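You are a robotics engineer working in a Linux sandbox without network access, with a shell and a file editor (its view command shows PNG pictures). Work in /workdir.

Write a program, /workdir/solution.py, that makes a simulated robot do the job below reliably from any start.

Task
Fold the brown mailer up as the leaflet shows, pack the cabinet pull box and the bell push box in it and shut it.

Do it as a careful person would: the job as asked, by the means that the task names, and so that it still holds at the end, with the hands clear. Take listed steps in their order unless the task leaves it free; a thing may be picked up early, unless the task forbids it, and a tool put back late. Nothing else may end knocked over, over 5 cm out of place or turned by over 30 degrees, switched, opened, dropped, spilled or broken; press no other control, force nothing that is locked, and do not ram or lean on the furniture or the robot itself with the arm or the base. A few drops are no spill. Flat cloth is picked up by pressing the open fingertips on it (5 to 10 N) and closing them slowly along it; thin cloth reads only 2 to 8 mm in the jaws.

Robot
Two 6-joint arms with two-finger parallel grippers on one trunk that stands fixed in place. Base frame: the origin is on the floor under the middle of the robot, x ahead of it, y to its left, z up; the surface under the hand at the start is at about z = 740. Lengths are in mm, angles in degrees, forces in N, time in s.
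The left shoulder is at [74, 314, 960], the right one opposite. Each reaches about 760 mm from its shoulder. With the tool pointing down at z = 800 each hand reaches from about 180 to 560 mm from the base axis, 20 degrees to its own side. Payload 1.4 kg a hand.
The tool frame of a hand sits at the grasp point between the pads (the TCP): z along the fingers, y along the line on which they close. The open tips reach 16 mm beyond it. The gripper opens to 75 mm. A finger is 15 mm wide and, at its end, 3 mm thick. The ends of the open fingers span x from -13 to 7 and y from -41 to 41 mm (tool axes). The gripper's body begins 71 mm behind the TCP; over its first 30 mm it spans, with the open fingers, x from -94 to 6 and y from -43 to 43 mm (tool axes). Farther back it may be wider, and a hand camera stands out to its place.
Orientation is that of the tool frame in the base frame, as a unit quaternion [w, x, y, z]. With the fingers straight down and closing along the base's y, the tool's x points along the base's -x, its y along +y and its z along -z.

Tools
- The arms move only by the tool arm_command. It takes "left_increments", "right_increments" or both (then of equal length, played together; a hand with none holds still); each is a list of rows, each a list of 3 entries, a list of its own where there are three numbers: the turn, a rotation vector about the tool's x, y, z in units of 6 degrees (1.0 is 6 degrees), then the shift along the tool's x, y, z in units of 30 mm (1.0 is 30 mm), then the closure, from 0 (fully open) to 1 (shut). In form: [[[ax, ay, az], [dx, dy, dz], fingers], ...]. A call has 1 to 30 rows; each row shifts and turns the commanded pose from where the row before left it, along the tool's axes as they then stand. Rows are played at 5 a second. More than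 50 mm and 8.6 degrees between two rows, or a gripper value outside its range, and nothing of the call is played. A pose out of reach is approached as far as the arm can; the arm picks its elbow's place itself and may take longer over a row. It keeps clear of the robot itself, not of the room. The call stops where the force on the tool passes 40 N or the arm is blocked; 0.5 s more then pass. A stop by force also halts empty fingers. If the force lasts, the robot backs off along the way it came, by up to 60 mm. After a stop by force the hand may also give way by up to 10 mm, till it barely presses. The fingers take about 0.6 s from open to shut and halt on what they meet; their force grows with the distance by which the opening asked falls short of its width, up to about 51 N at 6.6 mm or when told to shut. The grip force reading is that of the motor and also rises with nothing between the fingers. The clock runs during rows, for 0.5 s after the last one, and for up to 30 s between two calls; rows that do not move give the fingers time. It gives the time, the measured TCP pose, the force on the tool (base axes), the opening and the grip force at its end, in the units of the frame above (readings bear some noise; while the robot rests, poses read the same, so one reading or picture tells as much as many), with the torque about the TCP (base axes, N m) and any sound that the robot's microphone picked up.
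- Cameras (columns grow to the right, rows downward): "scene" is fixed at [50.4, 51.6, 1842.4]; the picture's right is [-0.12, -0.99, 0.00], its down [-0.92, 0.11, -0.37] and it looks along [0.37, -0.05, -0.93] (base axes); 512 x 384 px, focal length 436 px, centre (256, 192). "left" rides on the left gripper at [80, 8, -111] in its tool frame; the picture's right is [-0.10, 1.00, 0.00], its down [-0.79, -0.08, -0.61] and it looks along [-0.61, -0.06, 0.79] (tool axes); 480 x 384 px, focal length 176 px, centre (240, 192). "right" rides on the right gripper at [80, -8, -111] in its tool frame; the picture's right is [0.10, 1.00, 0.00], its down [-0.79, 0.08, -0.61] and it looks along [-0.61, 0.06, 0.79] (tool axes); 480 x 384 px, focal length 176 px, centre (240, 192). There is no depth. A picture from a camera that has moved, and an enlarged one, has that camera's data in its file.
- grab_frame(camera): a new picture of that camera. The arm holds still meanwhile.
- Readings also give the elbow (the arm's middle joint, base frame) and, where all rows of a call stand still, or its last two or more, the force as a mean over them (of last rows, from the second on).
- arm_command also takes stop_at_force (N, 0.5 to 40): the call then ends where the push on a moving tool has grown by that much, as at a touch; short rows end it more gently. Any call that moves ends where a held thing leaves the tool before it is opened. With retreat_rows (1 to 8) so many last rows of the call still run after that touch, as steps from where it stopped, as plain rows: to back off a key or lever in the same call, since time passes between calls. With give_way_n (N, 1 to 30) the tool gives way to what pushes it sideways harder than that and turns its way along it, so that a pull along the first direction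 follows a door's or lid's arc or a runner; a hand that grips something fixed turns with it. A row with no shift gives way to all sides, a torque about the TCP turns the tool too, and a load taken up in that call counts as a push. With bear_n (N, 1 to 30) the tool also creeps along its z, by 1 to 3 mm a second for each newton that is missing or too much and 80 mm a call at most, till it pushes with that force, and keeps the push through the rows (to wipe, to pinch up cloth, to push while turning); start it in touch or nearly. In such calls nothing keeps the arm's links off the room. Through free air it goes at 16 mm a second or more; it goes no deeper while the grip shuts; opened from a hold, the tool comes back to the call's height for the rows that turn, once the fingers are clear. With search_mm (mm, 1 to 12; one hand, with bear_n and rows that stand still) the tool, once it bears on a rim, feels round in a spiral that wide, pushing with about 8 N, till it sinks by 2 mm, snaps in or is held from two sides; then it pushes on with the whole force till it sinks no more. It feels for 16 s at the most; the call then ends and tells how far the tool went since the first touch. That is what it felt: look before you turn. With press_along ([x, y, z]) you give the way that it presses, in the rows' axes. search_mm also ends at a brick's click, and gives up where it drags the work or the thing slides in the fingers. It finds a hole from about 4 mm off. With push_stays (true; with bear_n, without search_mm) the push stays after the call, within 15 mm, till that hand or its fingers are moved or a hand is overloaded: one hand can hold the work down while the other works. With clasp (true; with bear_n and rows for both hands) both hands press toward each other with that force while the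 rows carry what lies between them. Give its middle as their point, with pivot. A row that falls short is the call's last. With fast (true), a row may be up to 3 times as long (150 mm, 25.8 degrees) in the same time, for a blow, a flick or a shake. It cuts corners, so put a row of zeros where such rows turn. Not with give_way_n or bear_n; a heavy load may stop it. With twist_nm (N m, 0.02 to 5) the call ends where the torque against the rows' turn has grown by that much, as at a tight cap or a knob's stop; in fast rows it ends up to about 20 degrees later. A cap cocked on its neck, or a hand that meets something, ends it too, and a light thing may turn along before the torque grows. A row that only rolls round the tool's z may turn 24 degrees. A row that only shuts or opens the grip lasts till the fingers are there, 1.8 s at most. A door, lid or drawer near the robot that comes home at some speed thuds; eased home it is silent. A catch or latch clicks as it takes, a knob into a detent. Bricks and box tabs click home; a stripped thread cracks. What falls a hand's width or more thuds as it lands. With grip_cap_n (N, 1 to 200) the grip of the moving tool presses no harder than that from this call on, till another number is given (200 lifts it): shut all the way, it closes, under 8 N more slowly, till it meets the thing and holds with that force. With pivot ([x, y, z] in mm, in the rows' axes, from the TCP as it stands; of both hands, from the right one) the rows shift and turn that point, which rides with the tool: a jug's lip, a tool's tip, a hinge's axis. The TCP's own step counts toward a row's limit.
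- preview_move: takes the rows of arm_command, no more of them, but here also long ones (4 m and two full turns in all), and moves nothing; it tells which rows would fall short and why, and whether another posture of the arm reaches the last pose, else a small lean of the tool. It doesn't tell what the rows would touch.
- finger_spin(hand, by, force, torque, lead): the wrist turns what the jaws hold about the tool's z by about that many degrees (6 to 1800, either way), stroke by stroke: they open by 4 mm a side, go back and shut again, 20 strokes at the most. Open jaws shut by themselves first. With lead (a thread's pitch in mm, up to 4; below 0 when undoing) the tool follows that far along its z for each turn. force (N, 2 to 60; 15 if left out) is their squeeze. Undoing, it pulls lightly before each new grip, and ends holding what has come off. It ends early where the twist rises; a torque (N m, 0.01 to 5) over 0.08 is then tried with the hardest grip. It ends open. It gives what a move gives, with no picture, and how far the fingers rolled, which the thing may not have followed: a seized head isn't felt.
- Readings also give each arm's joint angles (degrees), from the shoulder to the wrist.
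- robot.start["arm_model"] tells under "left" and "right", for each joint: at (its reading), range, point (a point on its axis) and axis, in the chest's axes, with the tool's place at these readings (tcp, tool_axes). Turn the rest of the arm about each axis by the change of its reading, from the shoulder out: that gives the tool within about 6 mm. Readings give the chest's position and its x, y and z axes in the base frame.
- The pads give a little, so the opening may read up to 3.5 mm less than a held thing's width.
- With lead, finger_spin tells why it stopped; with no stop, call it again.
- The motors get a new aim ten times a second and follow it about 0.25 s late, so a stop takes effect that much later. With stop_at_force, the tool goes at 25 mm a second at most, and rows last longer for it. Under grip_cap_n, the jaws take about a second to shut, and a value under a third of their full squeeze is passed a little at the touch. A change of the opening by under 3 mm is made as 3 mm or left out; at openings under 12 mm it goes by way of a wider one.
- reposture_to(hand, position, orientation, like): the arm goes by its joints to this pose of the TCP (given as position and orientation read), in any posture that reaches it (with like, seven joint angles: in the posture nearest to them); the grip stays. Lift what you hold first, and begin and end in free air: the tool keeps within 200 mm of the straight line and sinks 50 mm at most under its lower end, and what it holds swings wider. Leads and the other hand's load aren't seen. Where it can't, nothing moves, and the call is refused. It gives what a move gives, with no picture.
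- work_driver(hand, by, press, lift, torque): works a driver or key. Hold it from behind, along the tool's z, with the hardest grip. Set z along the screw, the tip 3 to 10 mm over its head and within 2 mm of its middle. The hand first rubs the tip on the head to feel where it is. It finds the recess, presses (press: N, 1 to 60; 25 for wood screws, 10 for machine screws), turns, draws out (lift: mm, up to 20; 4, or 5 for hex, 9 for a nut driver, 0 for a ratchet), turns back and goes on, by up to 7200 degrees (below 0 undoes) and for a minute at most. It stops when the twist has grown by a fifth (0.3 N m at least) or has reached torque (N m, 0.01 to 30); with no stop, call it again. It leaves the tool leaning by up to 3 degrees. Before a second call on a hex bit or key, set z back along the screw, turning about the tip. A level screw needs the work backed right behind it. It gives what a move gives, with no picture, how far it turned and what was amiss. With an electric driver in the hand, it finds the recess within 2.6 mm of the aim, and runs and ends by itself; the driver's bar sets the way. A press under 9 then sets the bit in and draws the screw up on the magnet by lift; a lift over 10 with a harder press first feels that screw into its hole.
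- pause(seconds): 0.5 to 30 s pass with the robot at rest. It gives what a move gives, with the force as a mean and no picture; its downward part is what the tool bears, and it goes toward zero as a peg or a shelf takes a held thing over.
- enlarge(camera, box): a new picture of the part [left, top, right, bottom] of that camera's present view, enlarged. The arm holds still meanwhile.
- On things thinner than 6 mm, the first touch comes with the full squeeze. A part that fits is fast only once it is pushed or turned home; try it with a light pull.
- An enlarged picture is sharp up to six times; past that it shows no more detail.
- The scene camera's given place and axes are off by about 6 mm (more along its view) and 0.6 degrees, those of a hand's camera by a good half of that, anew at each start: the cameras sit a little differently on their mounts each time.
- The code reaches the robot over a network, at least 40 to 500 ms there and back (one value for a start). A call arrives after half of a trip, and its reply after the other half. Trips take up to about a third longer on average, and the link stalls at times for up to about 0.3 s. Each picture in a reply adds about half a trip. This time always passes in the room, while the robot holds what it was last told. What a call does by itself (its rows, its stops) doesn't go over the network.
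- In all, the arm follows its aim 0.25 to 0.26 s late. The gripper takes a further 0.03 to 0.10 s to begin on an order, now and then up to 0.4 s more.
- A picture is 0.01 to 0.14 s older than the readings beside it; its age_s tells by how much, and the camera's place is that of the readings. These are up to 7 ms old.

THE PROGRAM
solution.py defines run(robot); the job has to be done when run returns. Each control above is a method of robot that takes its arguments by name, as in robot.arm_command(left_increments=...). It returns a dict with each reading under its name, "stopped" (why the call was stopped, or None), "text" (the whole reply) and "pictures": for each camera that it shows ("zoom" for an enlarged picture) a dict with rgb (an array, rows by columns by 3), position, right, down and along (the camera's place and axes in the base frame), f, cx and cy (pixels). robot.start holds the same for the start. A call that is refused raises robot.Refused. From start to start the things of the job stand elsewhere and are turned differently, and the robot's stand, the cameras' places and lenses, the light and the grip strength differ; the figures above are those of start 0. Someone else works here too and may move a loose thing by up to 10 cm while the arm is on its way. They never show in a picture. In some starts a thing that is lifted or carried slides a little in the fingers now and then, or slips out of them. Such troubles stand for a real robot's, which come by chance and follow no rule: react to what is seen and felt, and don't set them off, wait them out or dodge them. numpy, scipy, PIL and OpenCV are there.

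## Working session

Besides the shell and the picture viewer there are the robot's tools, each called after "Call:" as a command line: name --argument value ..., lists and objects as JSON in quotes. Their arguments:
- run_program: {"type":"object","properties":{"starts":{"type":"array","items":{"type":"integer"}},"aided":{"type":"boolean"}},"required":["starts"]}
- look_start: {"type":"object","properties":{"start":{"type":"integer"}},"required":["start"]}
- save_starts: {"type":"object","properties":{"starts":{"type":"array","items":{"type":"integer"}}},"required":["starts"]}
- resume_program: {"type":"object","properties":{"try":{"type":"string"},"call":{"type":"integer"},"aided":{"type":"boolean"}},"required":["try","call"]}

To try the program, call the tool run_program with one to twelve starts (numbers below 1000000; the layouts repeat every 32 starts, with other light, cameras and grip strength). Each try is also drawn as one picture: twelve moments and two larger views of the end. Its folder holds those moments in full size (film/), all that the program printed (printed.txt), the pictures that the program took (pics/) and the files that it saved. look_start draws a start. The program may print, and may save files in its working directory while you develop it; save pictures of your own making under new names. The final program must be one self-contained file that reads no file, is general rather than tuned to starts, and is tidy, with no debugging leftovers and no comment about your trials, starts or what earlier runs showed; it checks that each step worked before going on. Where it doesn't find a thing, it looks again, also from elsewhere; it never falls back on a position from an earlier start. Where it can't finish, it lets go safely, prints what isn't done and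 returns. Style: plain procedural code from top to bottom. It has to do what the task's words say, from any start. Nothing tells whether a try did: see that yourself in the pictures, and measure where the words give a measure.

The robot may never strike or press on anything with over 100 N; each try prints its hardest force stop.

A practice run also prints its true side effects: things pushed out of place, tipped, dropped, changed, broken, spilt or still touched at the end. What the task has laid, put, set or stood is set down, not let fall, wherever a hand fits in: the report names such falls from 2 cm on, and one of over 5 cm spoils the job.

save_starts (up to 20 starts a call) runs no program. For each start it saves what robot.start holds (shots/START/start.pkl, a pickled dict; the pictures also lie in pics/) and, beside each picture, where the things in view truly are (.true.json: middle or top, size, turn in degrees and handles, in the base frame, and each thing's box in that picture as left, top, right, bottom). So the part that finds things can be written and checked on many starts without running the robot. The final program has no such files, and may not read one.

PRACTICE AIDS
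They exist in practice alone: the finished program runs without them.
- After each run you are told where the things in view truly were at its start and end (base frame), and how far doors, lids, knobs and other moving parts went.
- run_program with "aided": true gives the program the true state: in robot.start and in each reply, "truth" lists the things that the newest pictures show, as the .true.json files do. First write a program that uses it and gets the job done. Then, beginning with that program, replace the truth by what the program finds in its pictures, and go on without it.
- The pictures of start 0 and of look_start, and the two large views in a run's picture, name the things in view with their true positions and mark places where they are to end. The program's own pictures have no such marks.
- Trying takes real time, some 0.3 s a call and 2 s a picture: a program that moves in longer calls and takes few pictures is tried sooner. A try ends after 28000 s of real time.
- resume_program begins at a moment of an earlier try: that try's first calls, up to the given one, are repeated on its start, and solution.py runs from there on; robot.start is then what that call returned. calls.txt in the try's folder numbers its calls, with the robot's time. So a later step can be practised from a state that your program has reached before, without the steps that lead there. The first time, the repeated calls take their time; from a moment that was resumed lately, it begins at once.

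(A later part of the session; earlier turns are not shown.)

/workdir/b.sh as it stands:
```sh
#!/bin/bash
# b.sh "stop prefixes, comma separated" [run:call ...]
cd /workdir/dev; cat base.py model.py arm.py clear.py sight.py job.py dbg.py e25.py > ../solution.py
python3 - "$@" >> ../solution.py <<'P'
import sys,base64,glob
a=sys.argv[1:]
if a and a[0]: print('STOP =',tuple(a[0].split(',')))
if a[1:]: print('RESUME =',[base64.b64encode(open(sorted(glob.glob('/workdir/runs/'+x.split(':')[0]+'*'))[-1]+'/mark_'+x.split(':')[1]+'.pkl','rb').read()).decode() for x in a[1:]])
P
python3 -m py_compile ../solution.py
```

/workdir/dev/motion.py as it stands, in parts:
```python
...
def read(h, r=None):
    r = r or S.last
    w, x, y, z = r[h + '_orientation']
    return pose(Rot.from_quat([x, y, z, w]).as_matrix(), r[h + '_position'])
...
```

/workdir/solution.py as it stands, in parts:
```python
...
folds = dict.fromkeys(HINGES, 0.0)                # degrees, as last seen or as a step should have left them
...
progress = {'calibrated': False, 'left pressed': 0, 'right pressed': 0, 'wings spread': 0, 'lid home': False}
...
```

```bash
cd /workdir && cut -c1-170 runs/067_start190/trace.txt
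```

```text
[shut the lid @766 t=1295 cpu=1]
    . inside r tip=-58,-15,105 err=1,-0,-1 F=2,3,-3 g=0 440,-14,741,-88,0 flap=47 LW=104 lid=26 RW=96
    . spread r tip=-79,-20,103 err=1,0,0 F=-1,-4,2 g=0 440,-14,741,-88,0 flap=47 lid=26 RW=96
look #1 0.76 446,-12,-87 flap=46 LW=91 lid=27 RW=95
[shut the lid @782 t=1321 cpu=1]
    . tuck [44, 72] r tip=7,-36,154 err=2,1,1 F=-1,0,6 g=37 439,-14,741,-87,0 flap=65 lid=46 RW=96
    . tuck [45, 88] r tip=7,-33,144 err=2,1,1 F=-5,0,7 g=37 439,-14,741,-87,0 flap=84 lid=47 RW=96
    . tuck [47, 103] r tip=7,-28,134 err=2,1,1 F=-5,1,7 g=37 439,-14,741,-87,0 flap=105 lid=50 RW=96
    . tuck [50, 114] r tip=6,-21,128 err=2,6,2 F=2,4,1 g=37 436,-15,741,-86,0 flap=124 lid=42 RW=95
    . tuck [57, 114] r tip=4,-26,118 err=-1,6,5 F=-3,-4,3 g=38 435,-15,741,-86,0 flap=126 lid=47 RW=95
    . tuck [63, 114] r tip=4,-31,105 err=-1,4,4 F=-1,-0,5 g=38 435,-15,741,-86,0 flap=126 lid=55 RW=95
    . tuck [69, 111] r tip=4,-40,88 err=-1,-2,-1 F=-0,0,4 g=38 435,-15,741,-86,0 flap=119 lid=69 RW=95
  >> stopped in row 4 (right hand): the held thing left the tool; the commanded pose is now the measured one
    . home r tip=14,-71,56 err=9,-9,-5 F=-4,-1,15 g=75 434,-15,741,-86,0 lid=92 RW=95
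look #4 0.89 441,-14,-86 flap=90 LW=91 lid=91 RW=96
DONE
```

```bash
cd /workdir && python3 final.py && diff dev/final_064.py solution.py; python3 -m pyflakes solution.py 2>/dev/null; ls runs | sed 's/.*start//' | sort -n | uniq | tr '\n' ' '; cp solution.py dev/final_068.py
```

```text
443c443
< progress = {'calibrated': False, 'left pressed': 0, 'right pressed': 0, 'lid home': False}
---
> progress = {'calibrated': False, 'left pressed': 0, 'right pressed': 0, 'wings spread': 0, 'lid home': False}
1695,1696c1695,1696
< def astride_side(hand, z, y=-18, tilt=22):
<     return at(hand, over_side(90, tilt), [95, y, z])
---
> def astride_side(hand, z, y=-18, tilt=22, x=95):
>     return at(hand, over_side(90, tilt), [x, y, z])
1711c1711
<     move({hand: astride_side(hand, 80, y=-8)}, step=12)
---
>     move({hand: astride_side(hand, 80, y=-8, x=93)}, step=12)
1715c1715
<         move({hand: astride_side(hand, 71, y=-8)}, step=3, push={hand: -force * UP}, rest=2)
---
>         move({hand: astride_side(hand, 71, y=-8, x=93)}, step=3, push={hand: -force * UP}, rest=2)
1840c1840
<     return min(folds['left wing'], folds['right wing']) > 90 and folds['flap'] > 36 and folds['lid'] > 17
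---
>     return min(folds['left wing'], folds['right wing']) > (84 if progress['wings spread'] else 90) and folds['flap'] > 36 and folds['lid'] > 17
1869a1870,1888
> def spread_wing(side):
>     """Bends a wing that rests too far in back to square; the other hand pushes it with the side of its shut fingers."""
>     def spot(angle, back=0):
>         F = panel_frames({'back': 90, 'lid': folds['lid'], 'left wing': angle})['left wing']
>         return at(hand, slant(110, 24, -90), apply(F, [-144.2, 198, 1.5]), [-18.5, 0, 4 + back])
>     hand, start = OTHER[side], folds[side + ' wing'] + 14
>     outside = at(hand, slant(145, 45, -45), [120, -80, 130])
>     approach(hand, outside, 1)
>     progress['wings spread'] += 1
>     move({hand: spot(start, 40)}, step=20)
>     move({hand: spot(start)}, step=10, rest=1)
>     settle(hand)
>     move({hand: spot(96)}, step=3, rest=2)
>     settle(hand)
>     move({hand: [spot(start), spot(start, 40)]}, step=8)
>     move({hand: outside}, step=20)
>     folds[side + ' wing'] = 93
> 
> 
1909,1910c1928,1929
<     for *goal, lift, force, along in ((44, 72, 0, 3, -1), (45, 88, 5, 5, -0.5), (47, 103, 8, 6.5, 0.8), (50, 115, 6, 7, 2.3),
<                                       (57, 115, 0, 7, 2.7), (63, 115, 0, 7, 2.8), (69, 112, 0, 6, 3)):
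---
>     for *goal, lift, force, along in ((44, 72, 0, 3, -1), (45, 88, 5, 5, -0.5), (47, 103, 8, 6, 0.8), (50, 114, 6, 6, 2.1),
>                                       (57, 114, 0, 5.8, 2.4), (63, 114, 0, 5.6, 2.4), (69, 111, 0, 4.8, 2.6)):
1923a1943
>     curled = max(HANDS, key=lambda side: folds[side + ' wing'])
1927,1929c1947
<     elif lid_ready():
<         tuck_lid()
<     else:
---
>     elif not lid_ready():
1930a1949,1952
>     elif folds[curled + ' wing'] > 99.5 and folds['lid'] < 36 and progress['wings spread'] < 3:
>         spread_wing(curled)
>     else:
>         tuck_lid()
1978c2000
<     see_to('shut the lid', lambda: progress['lid home'] and folds['lid'] > 86, shut_lid, 8)
---
>     see_to('shut the lid', lambda: progress['lid home'] and folds['lid'] > 86, shut_lid, 11)
1 2 5 8 11 12 15 19 27 30 37 40 44 49 51 56 62 63 66 69 70 72 73 76 81 83 88 91 94 95 98 99 103 104 106 112 115 119 120 125 126 127 128 130 133 135 136 138 140 147 151 152 158 159 160 165 166 168 169 170 172 177 179 184 189 190 196 203 205 206 207 210 212 213 214 217 218 220 
```

```bash
cd /workdir && python3 - <<'P'
s=open('dev/job.py').read()
old="    return min(folds['left wing'], folds['right wing']) > (84 if progress['wings spread'] else 90) and folds['flap'] > 36 and folds['lid'] > 17\n"
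new="    least = 84 if progress['wings spread'] else 90\n    return min(folds['left wing'], folds['right wing']) > least and folds['flap'] > 36 and folds['lid'] > 17\n"
assert old in s
open('dev/job.py','w').write(s.replace(old,new))
P
./b.sh "" && python3 dry.py 8 2>&1 | tail -1; python3 final.py && python3 -m py_compile solution.py && cp solution.py dev/final_068.py && grep -n "dbg\|show(\|mark(\|truth\|pickle\|open(" solution.py
```

```text
dry ok, t= 1228.9 calls 529
```

Call:
run_program --starts '[224,225,227,231,232,236,240,243,247,251,254,255]'

```text
start 224: the program ran to its end; ended at 1737 s after 853 calls; force stops 0; side effects: none; picture: runs/068_start224/film.png
truly, at the start (base frame, mm): brown mailer middle [414.0, 109.0, 741.0], turned -119.0 degrees; cabinet pull box middle [642.0, 400.0, 750.0], turned 165.0 degrees; brown mailer inside top [418.0, 107.0, 743.0], turned -119.0 degrees; bell push box middle [364.0, -210.0, 750.0], turned 153.0 degrees; brown mailer right inner wall middle [314.0, -70.0, 741.0], turned to 0.0 degrees (shut 90.0, open 0.0); brown mailer right wall top middle [332.0, -39.0, 741.0], turned to 0.0 degrees (shut 90.0, open 0.0); brown mailer right outer wall middle [350.0, -7.0, 741.0], turned to 0.0 degrees (shut 90.0, open 0.0); brown mailer right front ear middle [273.0, 47.0, 741.0], turned to -0.0 degrees (shut 90.0, open 0.0); brown mailer right back ear middle [436.0, -44.0, 741.0], turned to 0.0 degrees (shut 90.0, open 0.0); brown mailer front wall middle [332.0, 155.0, 741.0], turned to 0.0 degrees (shut 90.0, open 0.0); brown mailer back wall middle [498.0, 62.0, 741.0], turned to -0.0 degrees (shut 90.0, open 0.0); brown mailer right lid wing middle [525.0, -81.0, 741.0], turned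 to 0.0 degrees (shut 90.0, open 0.0); brown mailer lid middle [579.0, 17.0, 741.0], turned to -0.0 degrees (shut 90.0, open 0.0); brown mailer left front ear middle [393.0, 261.0, 741.0], turned to -0.0 degrees (shut 90.0, open 0.0); brown mailer left outer wall middle [479.0, 224.0, 741.0], turned to 0.0 degrees (shut 90.0, open 0.0); brown mailer left back ear middle [556.0, 170.0, 741.0], turned to 0.0 degrees (shut 90.0, open 0.0)
truly, at the end (base frame, mm): brown mailer middle [437.0, -24.0, 741.0], turned -85.0 degrees; cabinet pull box middle [474.0, -21.0, 753.0], turned 95.0 degrees; brown mailer inside top [441.0, -24.0, 743.0], turned -85.0 degrees; bell push box middle [424.0, -31.0, 753.0], turned -86.0 degrees; brown mailer left wall top middle [428.0, 71.0, 809.0], turned to 86.9 degrees (shut 90.0, open 0.0); brown mailer right wall top middle [446.0, -119.0, 809.0], turned to 89.5 degrees (shut 90.0, open 0.0); brown mailer left front ear middle [394.0, 67.0, 774.0], turned to 89.5 degrees (shut 90.0, open 0.0); brown mailer right front ear middle [412.0, -122.0, 774.0], turned to 89.5 degrees (shut 90.0, open 0.0); brown mailer left lid wing middle [430.0, 61.0, 781.0], turned to 95.0 degrees (shut 90.0, open 0.0); brown mailer left outer wall middle [428.0, 74.0, 775.0], turned to 89.6 degrees (shut 90.0, open 0.0); brown mailer left inner wall middle [429.0, 67.0, 776.0], turned to 92.5 degrees (shut 90.0, open 0.0); brown mailer right lid wing middle [446.0, -108.0, 781.0], turned to 95.0 degrees (shut 90.0, open 0.0); brown mailer right outer wall middle [446.0, -122.0, 775.0], turned to 89.6 degrees (shut 90.0, open 0.0); brown mailer right inner wall middle [446.0, -115.0, 776.0], turned to 89.9 degrees (shut 90.0, open 0.0); brown mailer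 lid middle [437.0, -24.0, 806.0], turned to 91.1 degrees (shut 90.0, open 0.0); brown mailer front wall middle [376.0, -30.0, 775.0], turned to 89.3 degrees (shut 90.0, open 0.0)
truly, parts that move: brown mailer right inner wall turns from 90 (shut) to 0 (open) degrees: 0 at the start, 0 to 98.9 on the way, 89.9 at the end; brown mailer right wall top turns from 90 (shut) to 0 (open) degrees: 0 at the start, 0 to 99.2 on the way, 89.5 at the end; brown mailer right outer wall turns from 90 (shut) to 0 (open) degrees: 0 at the start, 0 to 90.6 on the way, 89.6 at the end; brown mailer right front ear turns from 90 (shut) to 0 (open) degrees: -0 at the start, -76.8 to 172 on the way, 89.5 at the end; brown mailer right back ear turns from 90 (shut) to 0 (open) degrees: 0 at the start, -7.6 to 171.5 on the way, 89.6 at the end; brown mailer front wall turns from 90 (shut) to 0 (open) degrees: 0 at the start, 0 to 160.7 on the way, 89.3 at the end; brown mailer back wall turns from 90 (shut) to 0 (open) degrees: -0 at the start, -0 to 139.8 on the way, 91.1 at the end; brown mailer right lid wing turns from 90 (shut) to 0 (open) degrees: 0 at the start, -4.2 to 171.6 on the way, 95 at the end
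Trying again to get a hold on the lid: the edge of the left wing was missed
Done: the mailer is folded up and shut, with both boxes in it.

start 225: the program ran to its end; ended at 1450 s after 799 calls; force stops 0; side effects: none; picture: runs/068_start225/film.png
truly, at the start (base frame, mm): brown mailer middle [374.0, -66.0, 741.0], turned -78.0 degrees; cabinet pull box middle [661.0, 276.0, 750.0], turned -17.0 degrees; brown mailer inside top [378.0, -65.0, 743.0], turned -78.0 degrees; bell push box middle [390.0, -476.0, 750.0], turned -97.0 degrees; brown mailer left inner wall middle [329.0, 134.0, 741.0], turned to 0.0 degrees (shut 90.0, open 0.0); brown mailer right inner wall middle [418.0, -266.0, 741.0], turned to 0.0 degrees (shut 90.0, open 0.0); brown mailer left wall top middle [337.0, 99.0, 741.0], turned to 0.0 degrees (shut 90.0, open 0.0); brown mailer right wall top middle [410.0, -231.0, 741.0], turned to 0.0 degrees (shut 90.0, open 0.0); brown mailer right front ear middle [309.0, -206.0, 741.0], turned to -0.0 degrees (shut 90.0, open 0.0); brown mailer right outer wall middle [402.0, -195.0, 741.0], turned to 0.0 degrees (shut 90.0, open 0.0); brown mailer left outer wall middle [345.0, 63.0, 741.0], turned to 0.0 degrees (shut 90.0, open 0.0)
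truly, at the end (base frame, mm): brown mailer middle [422.0, -13.0, 741.0], turned -87.0 degrees; cabinet pull box middle [459.0, -15.0, 753.0], turned -87.0 degrees; brown mailer inside top [426.0, -13.0, 743.0], turned -87.0 degrees; bell push box middle [411.0, -23.0, 753.0], turned 93.0 degrees; brown mailer left wall top middle [417.0, 82.0, 808.0], turned to 91.2 degrees (shut 90.0, open 0.0); brown mailer right wall top middle [427.0, -108.0, 809.0], turned to 89.6 degrees (shut 90.0, open 0.0); brown mailer left front ear middle [383.0, 80.0, 774.0], turned to 89.5 degrees (shut 90.0, open 0.0); brown mailer right front ear middle [393.0, -110.0, 774.0], turned to 89.5 degrees (shut 90.0, open 0.0); brown mailer left lid wing middle [419.0, 73.0, 781.0], turned to 90.7 degrees (shut 90.0, open 0.0); brown mailer left outer wall middle [417.0, 85.0, 775.0], turned to 89.6 degrees (shut 90.0, open 0.0); brown mailer left inner wall middle [417.0, 78.0, 775.0], turned to 88.2 degrees (shut 90.0, open 0.0); brown mailer right lid wing middle [427.0, -97.0, 781.0], turned to 96.9 degrees (shut 90.0, open 0.0); brown mailer right outer wall middle [427.0, -112.0, 775.0], turned to 89.6 degrees (shut 90.0, open 0.0); brown mailer right inner wall middle [427.0, -104.0, 776.0], turned to 89.8 degrees (shut 90.0, open 0.0); brown mailer lid middle [423.0, -13.0, 806.0], turned to 91.5 degrees (shut 90.0, open 0.0); brown mailer front wall middle [360.0, -16.0, 775.0], turned to 89.4 degrees (shut 90.0, open 0.0)
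truly, parts that move: brown mailer left inner wall turns from 90 (shut) to 0 (open) degrees: 0 at the start, 0 to 99.4 on the way, 88.2 at the end; brown mailer right inner wall turns from 90 (shut) to 0 (open) degrees: 0 at the start, 0 to 109.3 on the way, 89.8 at the end; brown mailer left wall top turns from 90 (shut) to 0 (open) degrees: 0 at the start, 0 to 99.4 on the way, 91.2 at the end; brown mailer right wall top turns from 90 (shut) to 0 (open) degrees: 0 at the start, 0 to 98.3 on the way, 89.6 at the end; brown mailer right front ear turns from 90 (shut) to 0 (open) degrees: -0 at the start, -76.7 to 172 on the way, 89.5 at the end; brown mailer right outer wall turns from 90 (shut) to 0 (open) degrees: 0 at the start, 0 to 90.6 on the way, 89.6 at the end; brown mailer left outer wall turns from 90 (shut) to 0 (open) degrees: 0 at the start, 0 to 90.4 on the way, 89.6 at the end; brown mailer front wall turns from 90 (shut) to 0 (open) degrees: 0 at the start, 0 to 160.8 on the way, 89.4 at the end
Done: the mailer is folded up and shut, with both boxes in it.

start 227: the program ran to its end; ended at 1372 s after 801 calls; force stops 0; side effects: none; picture: runs/068_start227/film.png
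truly, at the start (base frame, mm): brown mailer middle [417.0, 80.0, 741.0], turned -58.0 degrees; cabinet pull box middle [350.0, 449.0, 750.0], turned -138.0 degrees; brown mailer inside top [421.0, 83.0, 743.0], turned -58.0 degrees; bell push box middle [419.0, -242.0, 750.0], turned -81.0 degrees; brown mailer right front ear middle [402.0, -73.0, 741.0], turned to -0.0 degrees (shut 90.0, open 0.0); brown mailer front wall middle [337.0, 30.0, 741.0], turned to 0.0 degrees (shut 90.0, open 0.0); brown mailer left front ear middle [273.0, 135.0, 741.0], turned to -0.0 degrees (shut 90.0, open 0.0); brown mailer left outer wall middle [347.0, 193.0, 741.0], turned to 0.0 degrees (shut 90.0, open 0.0); brown mailer left wall top middle [328.0, 224.0, 741.0], turned to 0.0 degrees (shut 90.0, open 0.0); brown mailer left inner wall middle [309.0, 255.0, 741.0], turned to 0.0 degrees (shut 90.0, open 0.0); brown mailer right outer wall middle [487.0, -32.0, 741.0], turned to 0.0 degrees (shut 90.0, open 0.0); brown mailer right wall top middle [506.0, -63.0, 741.0], turned to 0.0 degrees (shut 90.0, open 0.0); brown mailer right inner wall middle [526.0, -94.0, 741.0], turned to 0.0 degrees (shut 90.0, open 0.0); brown mailer left back ear middle [432.0, 234.0, 741.0], turned to 0.0 degrees (shut 90.0, open 0.0); brown mailer back wall middle [498.0, 131.0, 741.0], turned to -0.0 degrees (shut 90.0, open 0.0); brown mailer right back ear middle [561.0, 26.0, 741.0], turned to 0.0 degrees (shut 90.0, open 0.0)
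truly, at the end (base frame, mm): brown mailer middle [430.0, -23.0, 741.0], turned -88.0 degrees; cabinet pull box middle [467.0, -27.0, 753.0], turned 92.0 degrees; brown mailer inside top [434.0, -23.0, 743.0], turned -88.0 degrees; bell push box middle [419.0, -32.0, 753.0], turned -88.0 degrees; brown mailer left wall top middle [426.0, 72.0, 809.0], turned to 80.3 degrees (shut 90.0, open 0.0); brown mailer right wall top middle [433.0, -118.0, 809.0], turned to 85.8 degrees (shut 90.0, open 0.0); brown mailer left front ear middle [392.0, 71.0, 774.0], turned to 89.6 degrees (shut 90.0, open 0.0); brown mailer left lid wing middle [428.0, 63.0, 781.0], turned to 92.3 degrees (shut 90.0, open 0.0); brown mailer right front ear middle [398.0, -120.0, 774.0], turned to 89.5 degrees (shut 90.0, open 0.0); brown mailer left outer wall middle [426.0, 75.0, 775.0], turned to 89.7 degrees (shut 90.0, open 0.0); brown mailer left inner wall middle [427.0, 68.0, 777.0], turned to 99.0 degrees (shut 90.0, open 0.0); brown mailer right lid wing middle [433.0, -108.0, 781.0], turned to 95.0 degrees (shut 90.0, open 0.0); brown mailer right outer wall middle [433.0, -122.0, 775.0], turned to 89.6 degrees (shut 90.0, open 0.0); brown mailer right inner wall middle [433.0, -115.0, 776.0], turned to 93.6 degrees (shut 90.0, open 0.0); brown mailer lid middle [430.0, -23.0, 806.0], turned to 91.5 degrees (shut 90.0, open 0.0); brown mailer front wall middle [368.0, -25.0, 775.0], turned to 89.4 degrees (shut 90.0, open 0.0)
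truly, parts that move: brown mailer right front ear turns from 90 (shut) to 0 (open) degrees: -0 at the start, -77.6 to 172 on the way, 89.5 at the end; brown mailer front wall turns from 90 (shut) to 0 (open) degrees: 0 at the start, 0 to 160.9 on the way, 89.4 at the end; brown mailer left front ear turns from 90 (shut) to 0 (open) degrees: -0 at the start, -77.6 to 167.3 on the way, 89.6 at the end; brown mailer left outer wall turns from 90 (shut) to 0 (open) degrees: 0 at the start, 0 to 90.4 on the way, 89.7 at the end; brown mailer left wall top turns from 90 (shut) to 0 (open) degrees: 0 at the start, 0 to 98.4 on the way, 80.3 at the end; brown mailer left inner wall turns from 90 (shut) to 0 (open) degrees: 0 at the start, 0 to 109.3 on the way, 99 at the end; brown mailer right outer wall turns from 90 (shut) to 0 (open) degrees: 0 at the start, 0 to 90.5 on the way, 89.6 at the end; brown mailer right wall top turns from 90 (shut) to 0 (open) degrees: 0 at the start, 0 to 98.6 on the way, 85.8 at the end
Done: the mailer is folded up and shut, with both boxes in it.

start 231: the program ran to its end; ended at 1704 s after 888 calls; force stops 1, the hardest at 45 N; side effects: none; picture: runs/068_start231/film.png
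truly, at the start (base frame, mm): brown mailer middle [287.0, 52.0, 741.0], turned -92.0 degrees; cabinet pull box middle [403.0, 385.0, 750.0], turned -64.0 degrees; brown mailer inside top [291.0, 51.0, 743.0], turned -92.0 degrees; bell push box middle [436.0, -218.0, 750.0], turned 31.0 degrees; brown mailer left wall top middle [294.0, 220.0, 741.0], turned to 0.0 degrees (shut 90.0, open 0.0); brown mailer left inner wall middle [295.0, 257.0, 741.0], turned to 0.0 degrees (shut 90.0, open 0.0); brown mailer left outer wall middle [292.0, 183.0, 741.0], turned to 0.0 degrees (shut 90.0, open 0.0); brown mailer left back ear middle [385.0, 170.0, 741.0], turned to 0.0 degrees (shut 90.0, open 0.0); brown mailer left front ear middle [198.0, 178.0, 741.0], turned to -0.0 degrees (shut 90.0, open 0.0); brown mailer left lid wing middle [480.0, 156.0, 741.0], turned to 0.0 degrees (shut 90.0, open 0.0); brown mailer back wall middle [382.0, 48.0, 741.0], turned to -0.0 degrees (shut 90.0, open 0.0); brown mailer front wall middle [192.0, 55.0, 741.0], turned to 0.0 degrees (shut 90.0, open 0.0); brown mailer lid middle [475.0, 44.0, 741.0], turned to -0.0 degrees (shut 90.0, open 0.0); leaflet middle [684.0, -368.0, 873.0], turned -80.0 degrees; brown mailer right inner wall middle [279.0, -153.0, 741.0], turned to 0.0 degrees (shut 90.0, open 0.0); brown mailer tuck flap middle [565.0, 40.0, 741.0], turned to -0.0 degrees (shut 90.0, open 0.0)
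truly, at the end (base frame, mm): brown mailer middle [461.0, -9.0, 741.0], turned -98.0 degrees; cabinet pull box middle [495.0, -22.0, 753.0], turned 83.0 degrees; brown mailer inside top [465.0, -9.0, 743.0], turned -98.0 degrees; bell push box middle [452.0, 20.0, 753.0], turned 83.0 degrees; brown mailer right wall top middle [448.0, -103.0, 808.0], turned to 94.0 degrees (shut 90.0, open 0.0); brown mailer right front ear middle [414.0, -98.0, 774.0], turned to 89.6 degrees (shut 90.0, open 0.0); brown mailer left front ear middle [441.0, 90.0, 774.0], turned to 89.5 degrees (shut 90.0, open 0.0); brown mailer right outer wall middle [448.0, -106.0, 775.0], turned to 89.6 degrees (shut 90.0, open 0.0); brown mailer right lid wing middle [448.0, -93.0, 789.0], turned to 95.0 degrees (shut 90.0, open 0.0); brown mailer left wall top middle [475.0, 85.0, 809.0], turned to 87.0 degrees (shut 90.0, open 0.0); brown mailer right inner wall middle [449.0, -99.0, 775.0], turned to 85.4 degrees (shut 90.0, open 0.0); brown mailer left outer wall middle [475.0, 89.0, 775.0], turned to 89.6 degrees (shut 90.0, open 0.0); brown mailer left inner wall middle [474.0, 82.0, 776.0], turned to 92.3 degrees (shut 90.0, open 0.0); brown mailer left lid wing middle [470.0, 65.0, 792.0], turned to 120.9 degrees (shut 90.0, open 0.0); brown mailer tuck flap middle [403.0, -1.0, 789.0], turned to 94.9 degrees (shut 90.0, open 0.0); brown mailer front wall middle [400.0, 0.0, 775.0], turned to 89.4 degrees (shut 90.0, open 0.0)
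truly, parts that move: brown mailer left wall top turns from 90 (shut) to 0 (open) degrees: 0 at the start, 0 to 99.6 on the way, 87 at the end; brown mailer left inner wall turns from 90 (shut) to 0 (open) degrees: 0 at the start, 0 to 107.5 on the way, 92.3 at the end; brown mailer left outer wall turns from 90 (shut) to 0 (open) degrees: 0 at the start, 0 to 90.4 on the way, 89.6 at the end; brown mailer left back ear turns from 90 (shut) to 0 (open) degrees: 0 at the start, -7.4 to 168.2 on the way, 89.6 at the end; brown mailer left front ear turns from 90 (shut) to 0 (open) degrees: -0 at the start, -77.8 to 166.3 on the way, 89.5 at the end; brown mailer left lid wing turns from 90 (shut) to 0 (open) degrees: 0 at the start, -32.8 to 172 on the way, 120.9 at the end; brown mailer back wall turns from 90 (shut) to 0 (open) degrees: -0 at the start, -0 to 139.7 on the way, 90.8 at the end; brown mailer front wall turns from 90 (shut) to 0 (open) degrees: 0 at the start, 0 to 161 on the way, 89.4 at the end
The right hand keeps its command: it found no way there; nothing moved
Trying again to shut the lid: stopped in row 14 (right hand): the force on the tool passed its limit at 45 N (the readings are from after the stop); the commanded pose is now the measured one
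Stopped: can't shut the lid. Not done: shutting the lid

start 232: the program ran to its end; ended at 1667 s after 843 calls; force stops 0; side effects: none; picture: runs/068_start232/film.png
truly, at the start (base frame, mm): brown mailer middle [364.0, 196.0, 741.0], turned -88.0 degrees; cabinet pull box middle [446.0, 479.0, 750.0], turned -66.0 degrees; brown mailer inside top [368.0, 196.0, 743.0], turned -88.0 degrees; bell push box middle [307.0, -234.0, 750.0], turned -23.0 degrees; brown mailer right front ear middle [275.0, 70.0, 741.0], turned to -0.0 degrees (shut 90.0, open 0.0); brown mailer right inner wall middle [372.0, -9.0, 741.0], turned to 0.0 degrees (shut 90.0, open 0.0); brown mailer right wall top middle [371.0, 27.0, 741.0], turned to 0.0 degrees (shut 90.0, open 0.0); brown mailer right outer wall middle [369.0, 64.0, 741.0], turned to 0.0 degrees (shut 90.0, open 0.0); brown mailer left inner wall middle [357.0, 401.0, 741.0], turned to 0.0 degrees (shut 90.0, open 0.0); brown mailer left wall top middle [358.0, 365.0, 741.0], turned to 0.0 degrees (shut 90.0, open 0.0); brown mailer front wall middle [270.0, 193.0, 741.0], turned to 0.0 degrees (shut 90.0, open 0.0); brown mailer left outer wall middle [360.0, 328.0, 741.0], turned to 0.0 degrees (shut 90.0, open 0.0); brown mailer left front ear middle [266.0, 315.0, 741.0], turned to -0.0 degrees (shut 90.0, open 0.0); brown mailer right back ear middle [463.0, 77.0, 741.0], turned to 0.0 degrees (shut 90.0, open 0.0); brown mailer left back ear middle [454.0, 322.0, 741.0], turned to 0.0 degrees (shut 90.0, open 0.0); brown mailer back wall middle [460.0, 200.0, 741.0], turned to -0.0 degrees (shut 90.0, open 0.0)
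truly, at the end (base frame, mm): brown mailer middle [452.0, -31.0, 741.0], turned -86.0 degrees; brown mailer left wall top middle [444.0, 64.0, 809.0], turned to 86.4 degrees (shut 90.0, open 0.0); brown mailer right wall top middle [459.0, -126.0, 809.0], turned to 86.5 degrees (shut 90.0, open 0.0); brown mailer left lid wing middle [446.0, 54.0, 781.0], turned to 94.0 degrees (shut 90.0, open 0.0); brown mailer right front ear middle [425.0, -128.0, 774.0], turned to 89.5 degrees (shut 90.0, open 0.0); brown mailer left outer wall middle [444.0, 67.0, 775.0], turned to 89.6 degrees (shut 90.0, open 0.0); brown mailer left inner wall middle [444.0, 60.0, 776.0], turned to 93.0 degrees (shut 90.0, open 0.0); brown mailer right lid wing middle [459.0, -115.0, 781.0], turned to 94.9 degrees (shut 90.0, open 0.0); brown mailer right outer wall middle [459.0, -129.0, 775.0], turned to 89.6 degrees (shut 90.0, open 0.0); brown mailer right inner wall middle [459.0, -122.0, 776.0], turned to 92.9 degrees (shut 90.0, open 0.0); brown mailer lid middle [452.0, -31.0, 806.0], turned to 91.5 degrees (shut 90.0, open 0.0); brown mailer front wall middle [390.0, -36.0, 775.0], turned to 89.4 degrees (shut 90.0, open 0.0); brown mailer tuck flap middle [393.0, -36.0, 774.0], turned to 88.1 degrees (shut 90.0, open 0.0); brown mailer back wall middle [512.0, -26.0, 775.0], turned to 90.7 degrees (shut 90.0, open 0.0); leaflet middle [610.0, -370.0, 873.0], turned -93.0 degrees
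truly, parts that move: brown mailer right front ear turns from 90 (shut) to 0 (open) degrees: -0 at the start, -77.8 to 172 on the way, 89.5 at the end; brown mailer right inner wall turns from 90 (shut) to 0 (open) degrees: 0 at the start, 0 to 109 on the way, 92.9 at the end; brown mailer right wall top turns from 90 (shut) to 0 (open) degrees: 0 at the start, 0 to 98.8 on the way, 86.5 at the end; brown mailer right outer wall turns from 90 (shut) to 0 (open) degrees: 0 at the start, 0 to 90.6 on the way, 89.6 at the end; brown mailer left inner wall turns from 90 (shut) to 0 (open) degrees: 0 at the start, 0 to 109.1 on the way, 93 at the end; brown mailer left wall top turns from 90 (shut) to 0 (open) degrees: 0 at the start, 0 to 98.7 on the way, 86.4 at the end; brown mailer front wall turns from 90 (shut) to 0 (open) degrees: 0 at the start, 0 to 161 on the way, 89.4 at the end; brown mailer left outer wall turns from 90 (shut) to 0 (open) degrees: 0 at the start, 0 to 90.5 on the way, 89.6 at the end
Trying again to shut the lid: stopped in row 16 (right hand): the arm was blocked; the commanded pose is now the measured one
Done: the mailer is folded up and shut, with both boxes in it.

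start 236: the program ran to its end; ended at 1620 s after 863 calls; force stops 0; side effects: none; picture: runs/068_start236/film.png
truly, at the start (base frame, mm): brown mailer middle [552.0, 121.0, 741.0], turned 91.0 degrees; cabinet pull box middle [443.0, 459.0, 750.0], turned 90.0 degrees; brown mailer inside top [548.0, 121.0, 743.0], turned 91.0 degrees; bell push box middle [337.0, -103.0, 750.0], turned -112.0 degrees; brown mailer left lid wing middle [364.0, 6.0, 741.0], turned to 0.0 degrees (shut 90.0, open 0.0); brown mailer tuck flap middle [274.0, 117.0, 741.0], turned to -0.0 degrees (shut 90.0, open 0.0); brown mailer lid middle [363.0, 118.0, 741.0], turned to -0.0 degrees (shut 90.0, open 0.0); brown mailer left back ear middle [460.0, -3.0, 741.0], turned to 0.0 degrees (shut 90.0, open 0.0); brown mailer back wall middle [457.0, 120.0, 741.0], turned to -0.0 degrees (shut 90.0, open 0.0); brown mailer left wall top middle [554.0, -48.0, 741.0], turned to 0.0 degrees (shut 90.0, open 0.0); brown mailer right lid wing middle [361.0, 230.0, 741.0], turned to 0.0 degrees (shut 90.0, open 0.0); brown mailer left outer wall middle [554.0, -11.0, 741.0], turned to 0.0 degrees (shut 90.0, open 0.0); brown mailer left inner wall middle [555.0, -84.0, 741.0], turned to 0.0 degrees (shut 90.0, open 0.0); brown mailer right back ear middle [456.0, 242.0, 741.0], turned to 0.0 degrees (shut 90.0, open 0.0); brown mailer left front ear middle [647.0, 0.0, 741.0], turned to -0.0 degrees (shut 90.0, open 0.0); brown mailer right inner wall middle [549.0, 326.0, 741.0], turned to 0.0 degrees (shut 90.0, open 0.0)
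truly, at the end (base frame, mm): brown mailer middle [439.0, -27.0, 741.0], turned -88.0 degrees; cabinet pull box middle [474.0, -31.0, 753.0], turned -87.0 degrees; brown mailer inside top [443.0, -27.0, 743.0], turned -88.0 degrees; bell push box middle [425.0, -37.0, 753.0], turned -87.0 degrees; brown mailer left wall top middle [436.0, 68.0, 809.0], turned to 87.0 degrees (shut 90.0, open 0.0); brown mailer right wall top middle [443.0, -122.0, 809.0], turned to 83.4 degrees (shut 90.0, open 0.0); brown mailer left front ear middle [401.0, 67.0, 774.0], turned to 89.5 degrees (shut 90.0, open 0.0); brown mailer right front ear middle [409.0, -123.0, 774.0], turned to 89.6 degrees (shut 90.0, open 0.0); brown mailer left lid wing middle [437.0, 59.0, 781.0], turned to 93.0 degrees (shut 90.0, open 0.0); brown mailer left outer wall middle [435.0, 72.0, 775.0], turned to 89.6 degrees (shut 90.0, open 0.0); brown mailer left inner wall middle [436.0, 65.0, 776.0], turned to 92.4 degrees (shut 90.0, open 0.0); brown mailer right lid wing middle [443.0, -111.0, 781.0], turned to 96.8 degrees (shut 90.0, open 0.0); brown mailer right inner wall middle [443.0, -118.0, 776.0], turned to 95.9 degrees (shut 90.0, open 0.0); brown mailer right outer wall middle [443.0, -125.0, 775.0], turned to 89.6 degrees (shut 90.0, open 0.0); brown mailer lid middle [440.0, -27.0, 806.0], turned to 91.2 degrees (shut 90.0, open 0.0); brown mailer front wall middle [377.0, -29.0, 775.0], turned to 89.3 degrees (shut 90.0, open 0.0)
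truly, parts that move: brown mailer left lid wing turns from 90 (shut) to 0 (open) degrees: 0 at the start, -32.7 to 172 on the way, 93 at the end; brown mailer tuck flap turns from 90 (shut) to 0 (open) degrees: -0 at the start, -0.4 to 115.2 on the way, 88.4 at the end; brown mailer lid turns from 90 (shut) to 0 (open) degrees: -0 at the start, -1.2 to 91.2 on the way, 91.2 at the end; brown mailer left back ear turns from 90 (shut) to 0 (open) degrees: 0 at the start, -7.5 to 172 on the way, 89.6 at the end; brown mailer back wall turns from 90 (shut) to 0 (open) degrees: -0 at the start, -0.2 to 139.7 on the way, 91 at the end; brown mailer left wall top turns from 90 (shut) to 0 (open) degrees: 0 at the start, -0.1 to 99.1 on the way, 87 at the end; brown mailer right lid wing turns from 90 (shut) to 0 (open) degrees: 0 at the start, -7.8 to 169.8 on the way, 96.8 at the end; brown mailer left outer wall turns from 90 (shut) to 0 (open) degrees: 0 at the start, 0 to 90.4 on the way, 89.6 at the end
Trying again to pack the two boxes: stopped in row 5 (left hand): the held thing left the tool; the commanded pose is now the measured one
Done: the mailer is folded up and shut, with both boxes in it.

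start 240: the program ran to its end; ended at 1494 s after 855 calls; force stops 1, the hardest at 40 N; side effects: none; picture: runs/068_start240/film.png
truly, at the start (base frame, mm): brown mailer middle [273.0, 1.0, 741.0], turned -114.0 degrees; cabinet pull box middle [494.0, 274.0, 750.0], turned 155.0 degrees; brown mailer inside top [277.0, -1.0, 743.0], turned -114.0 degrees; bell push box middle [292.0, -315.0, 750.0], turned 58.0 degrees; brown mailer right back ear middle [308.0, -150.0, 741.0], turned to 0.0 degrees (shut 90.0, open 0.0); brown mailer right outer wall middle [219.0, -120.0, 741.0], turned to 0.0 degrees (shut 90.0, open 0.0); brown mailer right wall top middle [203.0, -153.0, 741.0], turned to 0.0 degrees (shut 90.0, open 0.0); brown mailer right inner wall middle [188.0, -186.0, 741.0], turned to 0.0 degrees (shut 90.0, open 0.0); brown mailer right lid wing middle [399.0, -179.0, 741.0], turned to 0.0 degrees (shut 90.0, open 0.0); brown mailer back wall middle [360.0, -39.0, 741.0], turned to -0.0 degrees (shut 90.0, open 0.0); brown mailer lid middle [445.0, -77.0, 741.0], turned to -0.0 degrees (shut 90.0, open 0.0); brown mailer right front ear middle [137.0, -72.0, 741.0], turned to -0.0 degrees (shut 90.0, open 0.0); brown mailer front wall middle [187.0, 40.0, 741.0], turned to 0.0 degrees (shut 90.0, open 0.0); brown mailer tuck flap middle [526.0, -114.0, 741.0], turned to -0.0 degrees (shut 90.0, open 0.0); brown mailer left back ear middle [409.0, 74.0, 741.0], turned to 0.0 degrees (shut 90.0, open 0.0); brown mailer left lid wing middle [491.0, 25.0, 741.0], turned to 0.0 degrees (shut 90.0, open 0.0)
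truly, at the end (base frame, mm): brown mailer middle [440.0, -9.0, 741.0], turned -86.0 degrees; cabinet pull box middle [474.0, -9.0, 753.0], turned 95.0 degrees; brown mailer inside top [444.0, -9.0, 743.0], turned -86.0 degrees; bell push box middle [426.0, -14.0, 753.0], turned 95.0 degrees; brown mailer left wall top middle [434.0, 86.0, 808.0], turned to 93.1 degrees (shut 90.0, open 0.0); brown mailer right wall top middle [446.0, -104.0, 809.0], turned to 83.2 degrees (shut 90.0, open 0.0); brown mailer right front ear middle [412.0, -106.0, 774.0], turned to 89.6 degrees (shut 90.0, open 0.0); brown mailer left lid wing middle [435.0, 77.0, 781.0], turned to 90.6 degrees (shut 90.0, open 0.0); brown mailer right lid wing middle [446.0, -93.0, 781.0], turned to 96.8 degrees (shut 90.0, open 0.0); brown mailer left outer wall middle [433.0, 89.0, 775.0], turned to 89.6 degrees (shut 90.0, open 0.0); brown mailer left inner wall middle [434.0, 82.0, 775.0], turned to 86.3 degrees (shut 90.0, open 0.0); brown mailer right inner wall middle [446.0, -100.0, 776.0], turned to 96.2 degrees (shut 90.0, open 0.0); brown mailer right outer wall middle [446.0, -107.0, 775.0], turned to 89.6 degrees (shut 90.0, open 0.0); brown mailer lid middle [440.0, -9.0, 806.0], turned to 91.2 degrees (shut 90.0, open 0.0); brown mailer front wall middle [378.0, -13.0, 775.0], turned to 89.3 degrees (shut 90.0, open 0.0); brown mailer tuck flap middle [381.0, -13.0, 774.0], turned to 88.4 degrees (shut 90.0, open 0.0)
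truly, parts that move: brown mailer right back ear turns from 90 (shut) to 0 (open) degrees: 0 at the start, -1.1 to 172 on the way, 89.6 at the end; brown mailer right outer wall turns from 90 (shut) to 0 (open) degrees: 0 at the start, 0 to 90.6 on the way, 89.6 at the end; brown mailer right wall top turns from 90 (shut) to 0 (open) degrees: 0 at the start, -0.1 to 98.8 on the way, 83.2 at the end; brown mailer right inner wall turns from 90 (shut) to 0 (open) degrees: 0 at the start, -0.1 to 108 on the way, 96.2 at the end; brown mailer right lid wing turns from 90 (shut) to 0 (open) degrees: 0 at the start, -3.7 to 171.4 on the way, 96.8 at the end; brown mailer back wall turns from 90 (shut) to 0 (open) degrees: -0 at the start, -0.3 to 139.4 on the way, 91 at the end; brown mailer lid turns from 90 (shut) to 0 (open) degrees: -0 at the start, -0.7 to 91.2 on the way, 91.2 at the end; brown mailer right front ear turns from 90 (shut) to 0 (open) degrees: -0 at the start, -76.3 to 172 on the way, 89.6 at the end
Trying again to raise the front wall: stopped in row 8 (left hand): the force on the tool passed its limit at 40 N (the readings are from after the stop); the commanded pose is now the measured one
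Trying again to pack the two boxes: stopped in row 5 (left hand): the held thing left the tool; the commanded pose is now the measured one
Done: the mailer is folded up and shut, with both boxes in it.

start 243: the program ran to its end; ended at 1456 s after 788 calls; force stops 0; side effects: none; picture: runs/068_start243/film.png
truly, at the start (base frame, mm): brown mailer middle [317.0, -51.0, 741.0], turned 28.0 degrees; cabinet pull box middle [490.0, 279.0, 750.0], turned 149.0 degrees; brown mailer inside top [315.0, -48.0, 743.0], turned 28.0 degrees; bell push box middle [450.0, -348.0, 750.0], turned 76.0 degrees; brown mailer tuck flap middle [187.0, 194.0, 741.0], turned to -0.0 degrees (shut 90.0, open 0.0); brown mailer right lid wing middle [327.0, 168.0, 741.0], turned to 0.0 degrees (shut 90.0, open 0.0); leaflet middle [662.0, -449.0, 873.0], turned -73.0 degrees; brown mailer lid middle [229.0, 115.0, 741.0], turned to -0.0 degrees (shut 90.0, open 0.0); brown mailer left front ear middle [253.0, -192.0, 741.0], turned to -0.0 degrees (shut 90.0, open 0.0); brown mailer right back ear middle [381.0, 89.0, 741.0], turned to 0.0 degrees (shut 90.0, open 0.0)
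truly, at the end (base frame, mm): brown mailer middle [416.0, -17.0, 741.0], turned -90.0 degrees; cabinet pull box middle [453.0, -22.0, 753.0], turned 90.0 degrees; brown mailer inside top [420.0, -17.0, 743.0], turned -90.0 degrees; bell push box middle [405.0, -23.0, 753.0], turned -90.0 degrees; brown mailer left wall top middle [415.0, 78.0, 809.0], turned to 80.6 degrees (shut 90.0, open 0.0); brown mailer right wall top middle [416.0, -112.0, 809.0], turned to 86.4 degrees (shut 90.0, open 0.0); brown mailer left front ear middle [381.0, 78.0, 774.0], turned to 89.6 degrees (shut 90.0, open 0.0); brown mailer right front ear middle [382.0, -112.0, 774.0], turned to 89.5 degrees (shut 90.0, open 0.0); brown mailer left lid wing middle [416.0, 68.0, 781.0], turned to 94.8 degrees (shut 90.0, open 0.0); brown mailer left inner wall middle [415.0, 75.0, 777.0], turned to 98.7 degrees (shut 90.0, open 0.0); brown mailer left outer wall middle [415.0, 82.0, 775.0], turned to 89.7 degrees (shut 90.0, open 0.0); brown mailer right lid wing middle [417.0, -102.0, 781.0], turned to 94.6 degrees (shut 90.0, open 0.0); brown mailer right outer wall middle [417.0, -115.0, 775.0], turned to 89.6 degrees (shut 90.0, open 0.0); brown mailer right inner wall middle [416.0, -108.0, 776.0], turned to 93.0 degrees (shut 90.0, open 0.0); brown mailer lid middle [416.0, -17.0, 806.0], turned to 91.1 degrees (shut 90.0, open 0.0); brown mailer front wall middle [354.0, -17.0, 775.0], turned to 89.2 degrees (shut 90.0, open 0.0)
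truly, parts that move: brown mailer tuck flap turns from 90 (shut) to 0 (open) degrees: -0 at the start, -0 to 127.3 on the way, 88.6 at the end; brown mailer right lid wing turns from 90 (shut) to 0 (open) degrees: 0 at the start, -3.2 to 168.7 on the way, 94.6 at the end; brown mailer lid turns from 90 (shut) to 0 (open) degrees: -0 at the start, -1 to 91.1 on the way, 91.1 at the end; brown mailer left front ear turns from 90 (shut) to 0 (open) degrees: -0 at the start, -75.7 to 164.8 on the way, 89.6 at the end; brown mailer right back ear turns from 90 (shut) to 0 (open) degrees: 0 at the start, -1.2 to 172 on the way, 89.6 at the end; brown mailer front wall turns from 90 (shut) to 0 (open) degrees: 0 at the start, 0 to 160.4 on the way, 89.2 at the end; brown mailer left outer wall turns from 90 (shut) to 0 (open) degrees: -0 at the start, -0 to 90.4 on the way, 89.7 at the end; brown mailer back wall turns from 90 (shut) to 0 (open) degrees: -0 at the start, -0 to 139.1 on the way, 91.1 at the end
Trying again to roll the left side in: the left side won't close
Done: the mailer is folded up and shut, with both boxes in it.

start 247: the program ran to its end; ended at 1525 s after 844 calls; force stops 0; side effects: none; picture: runs/068_start247/film.png
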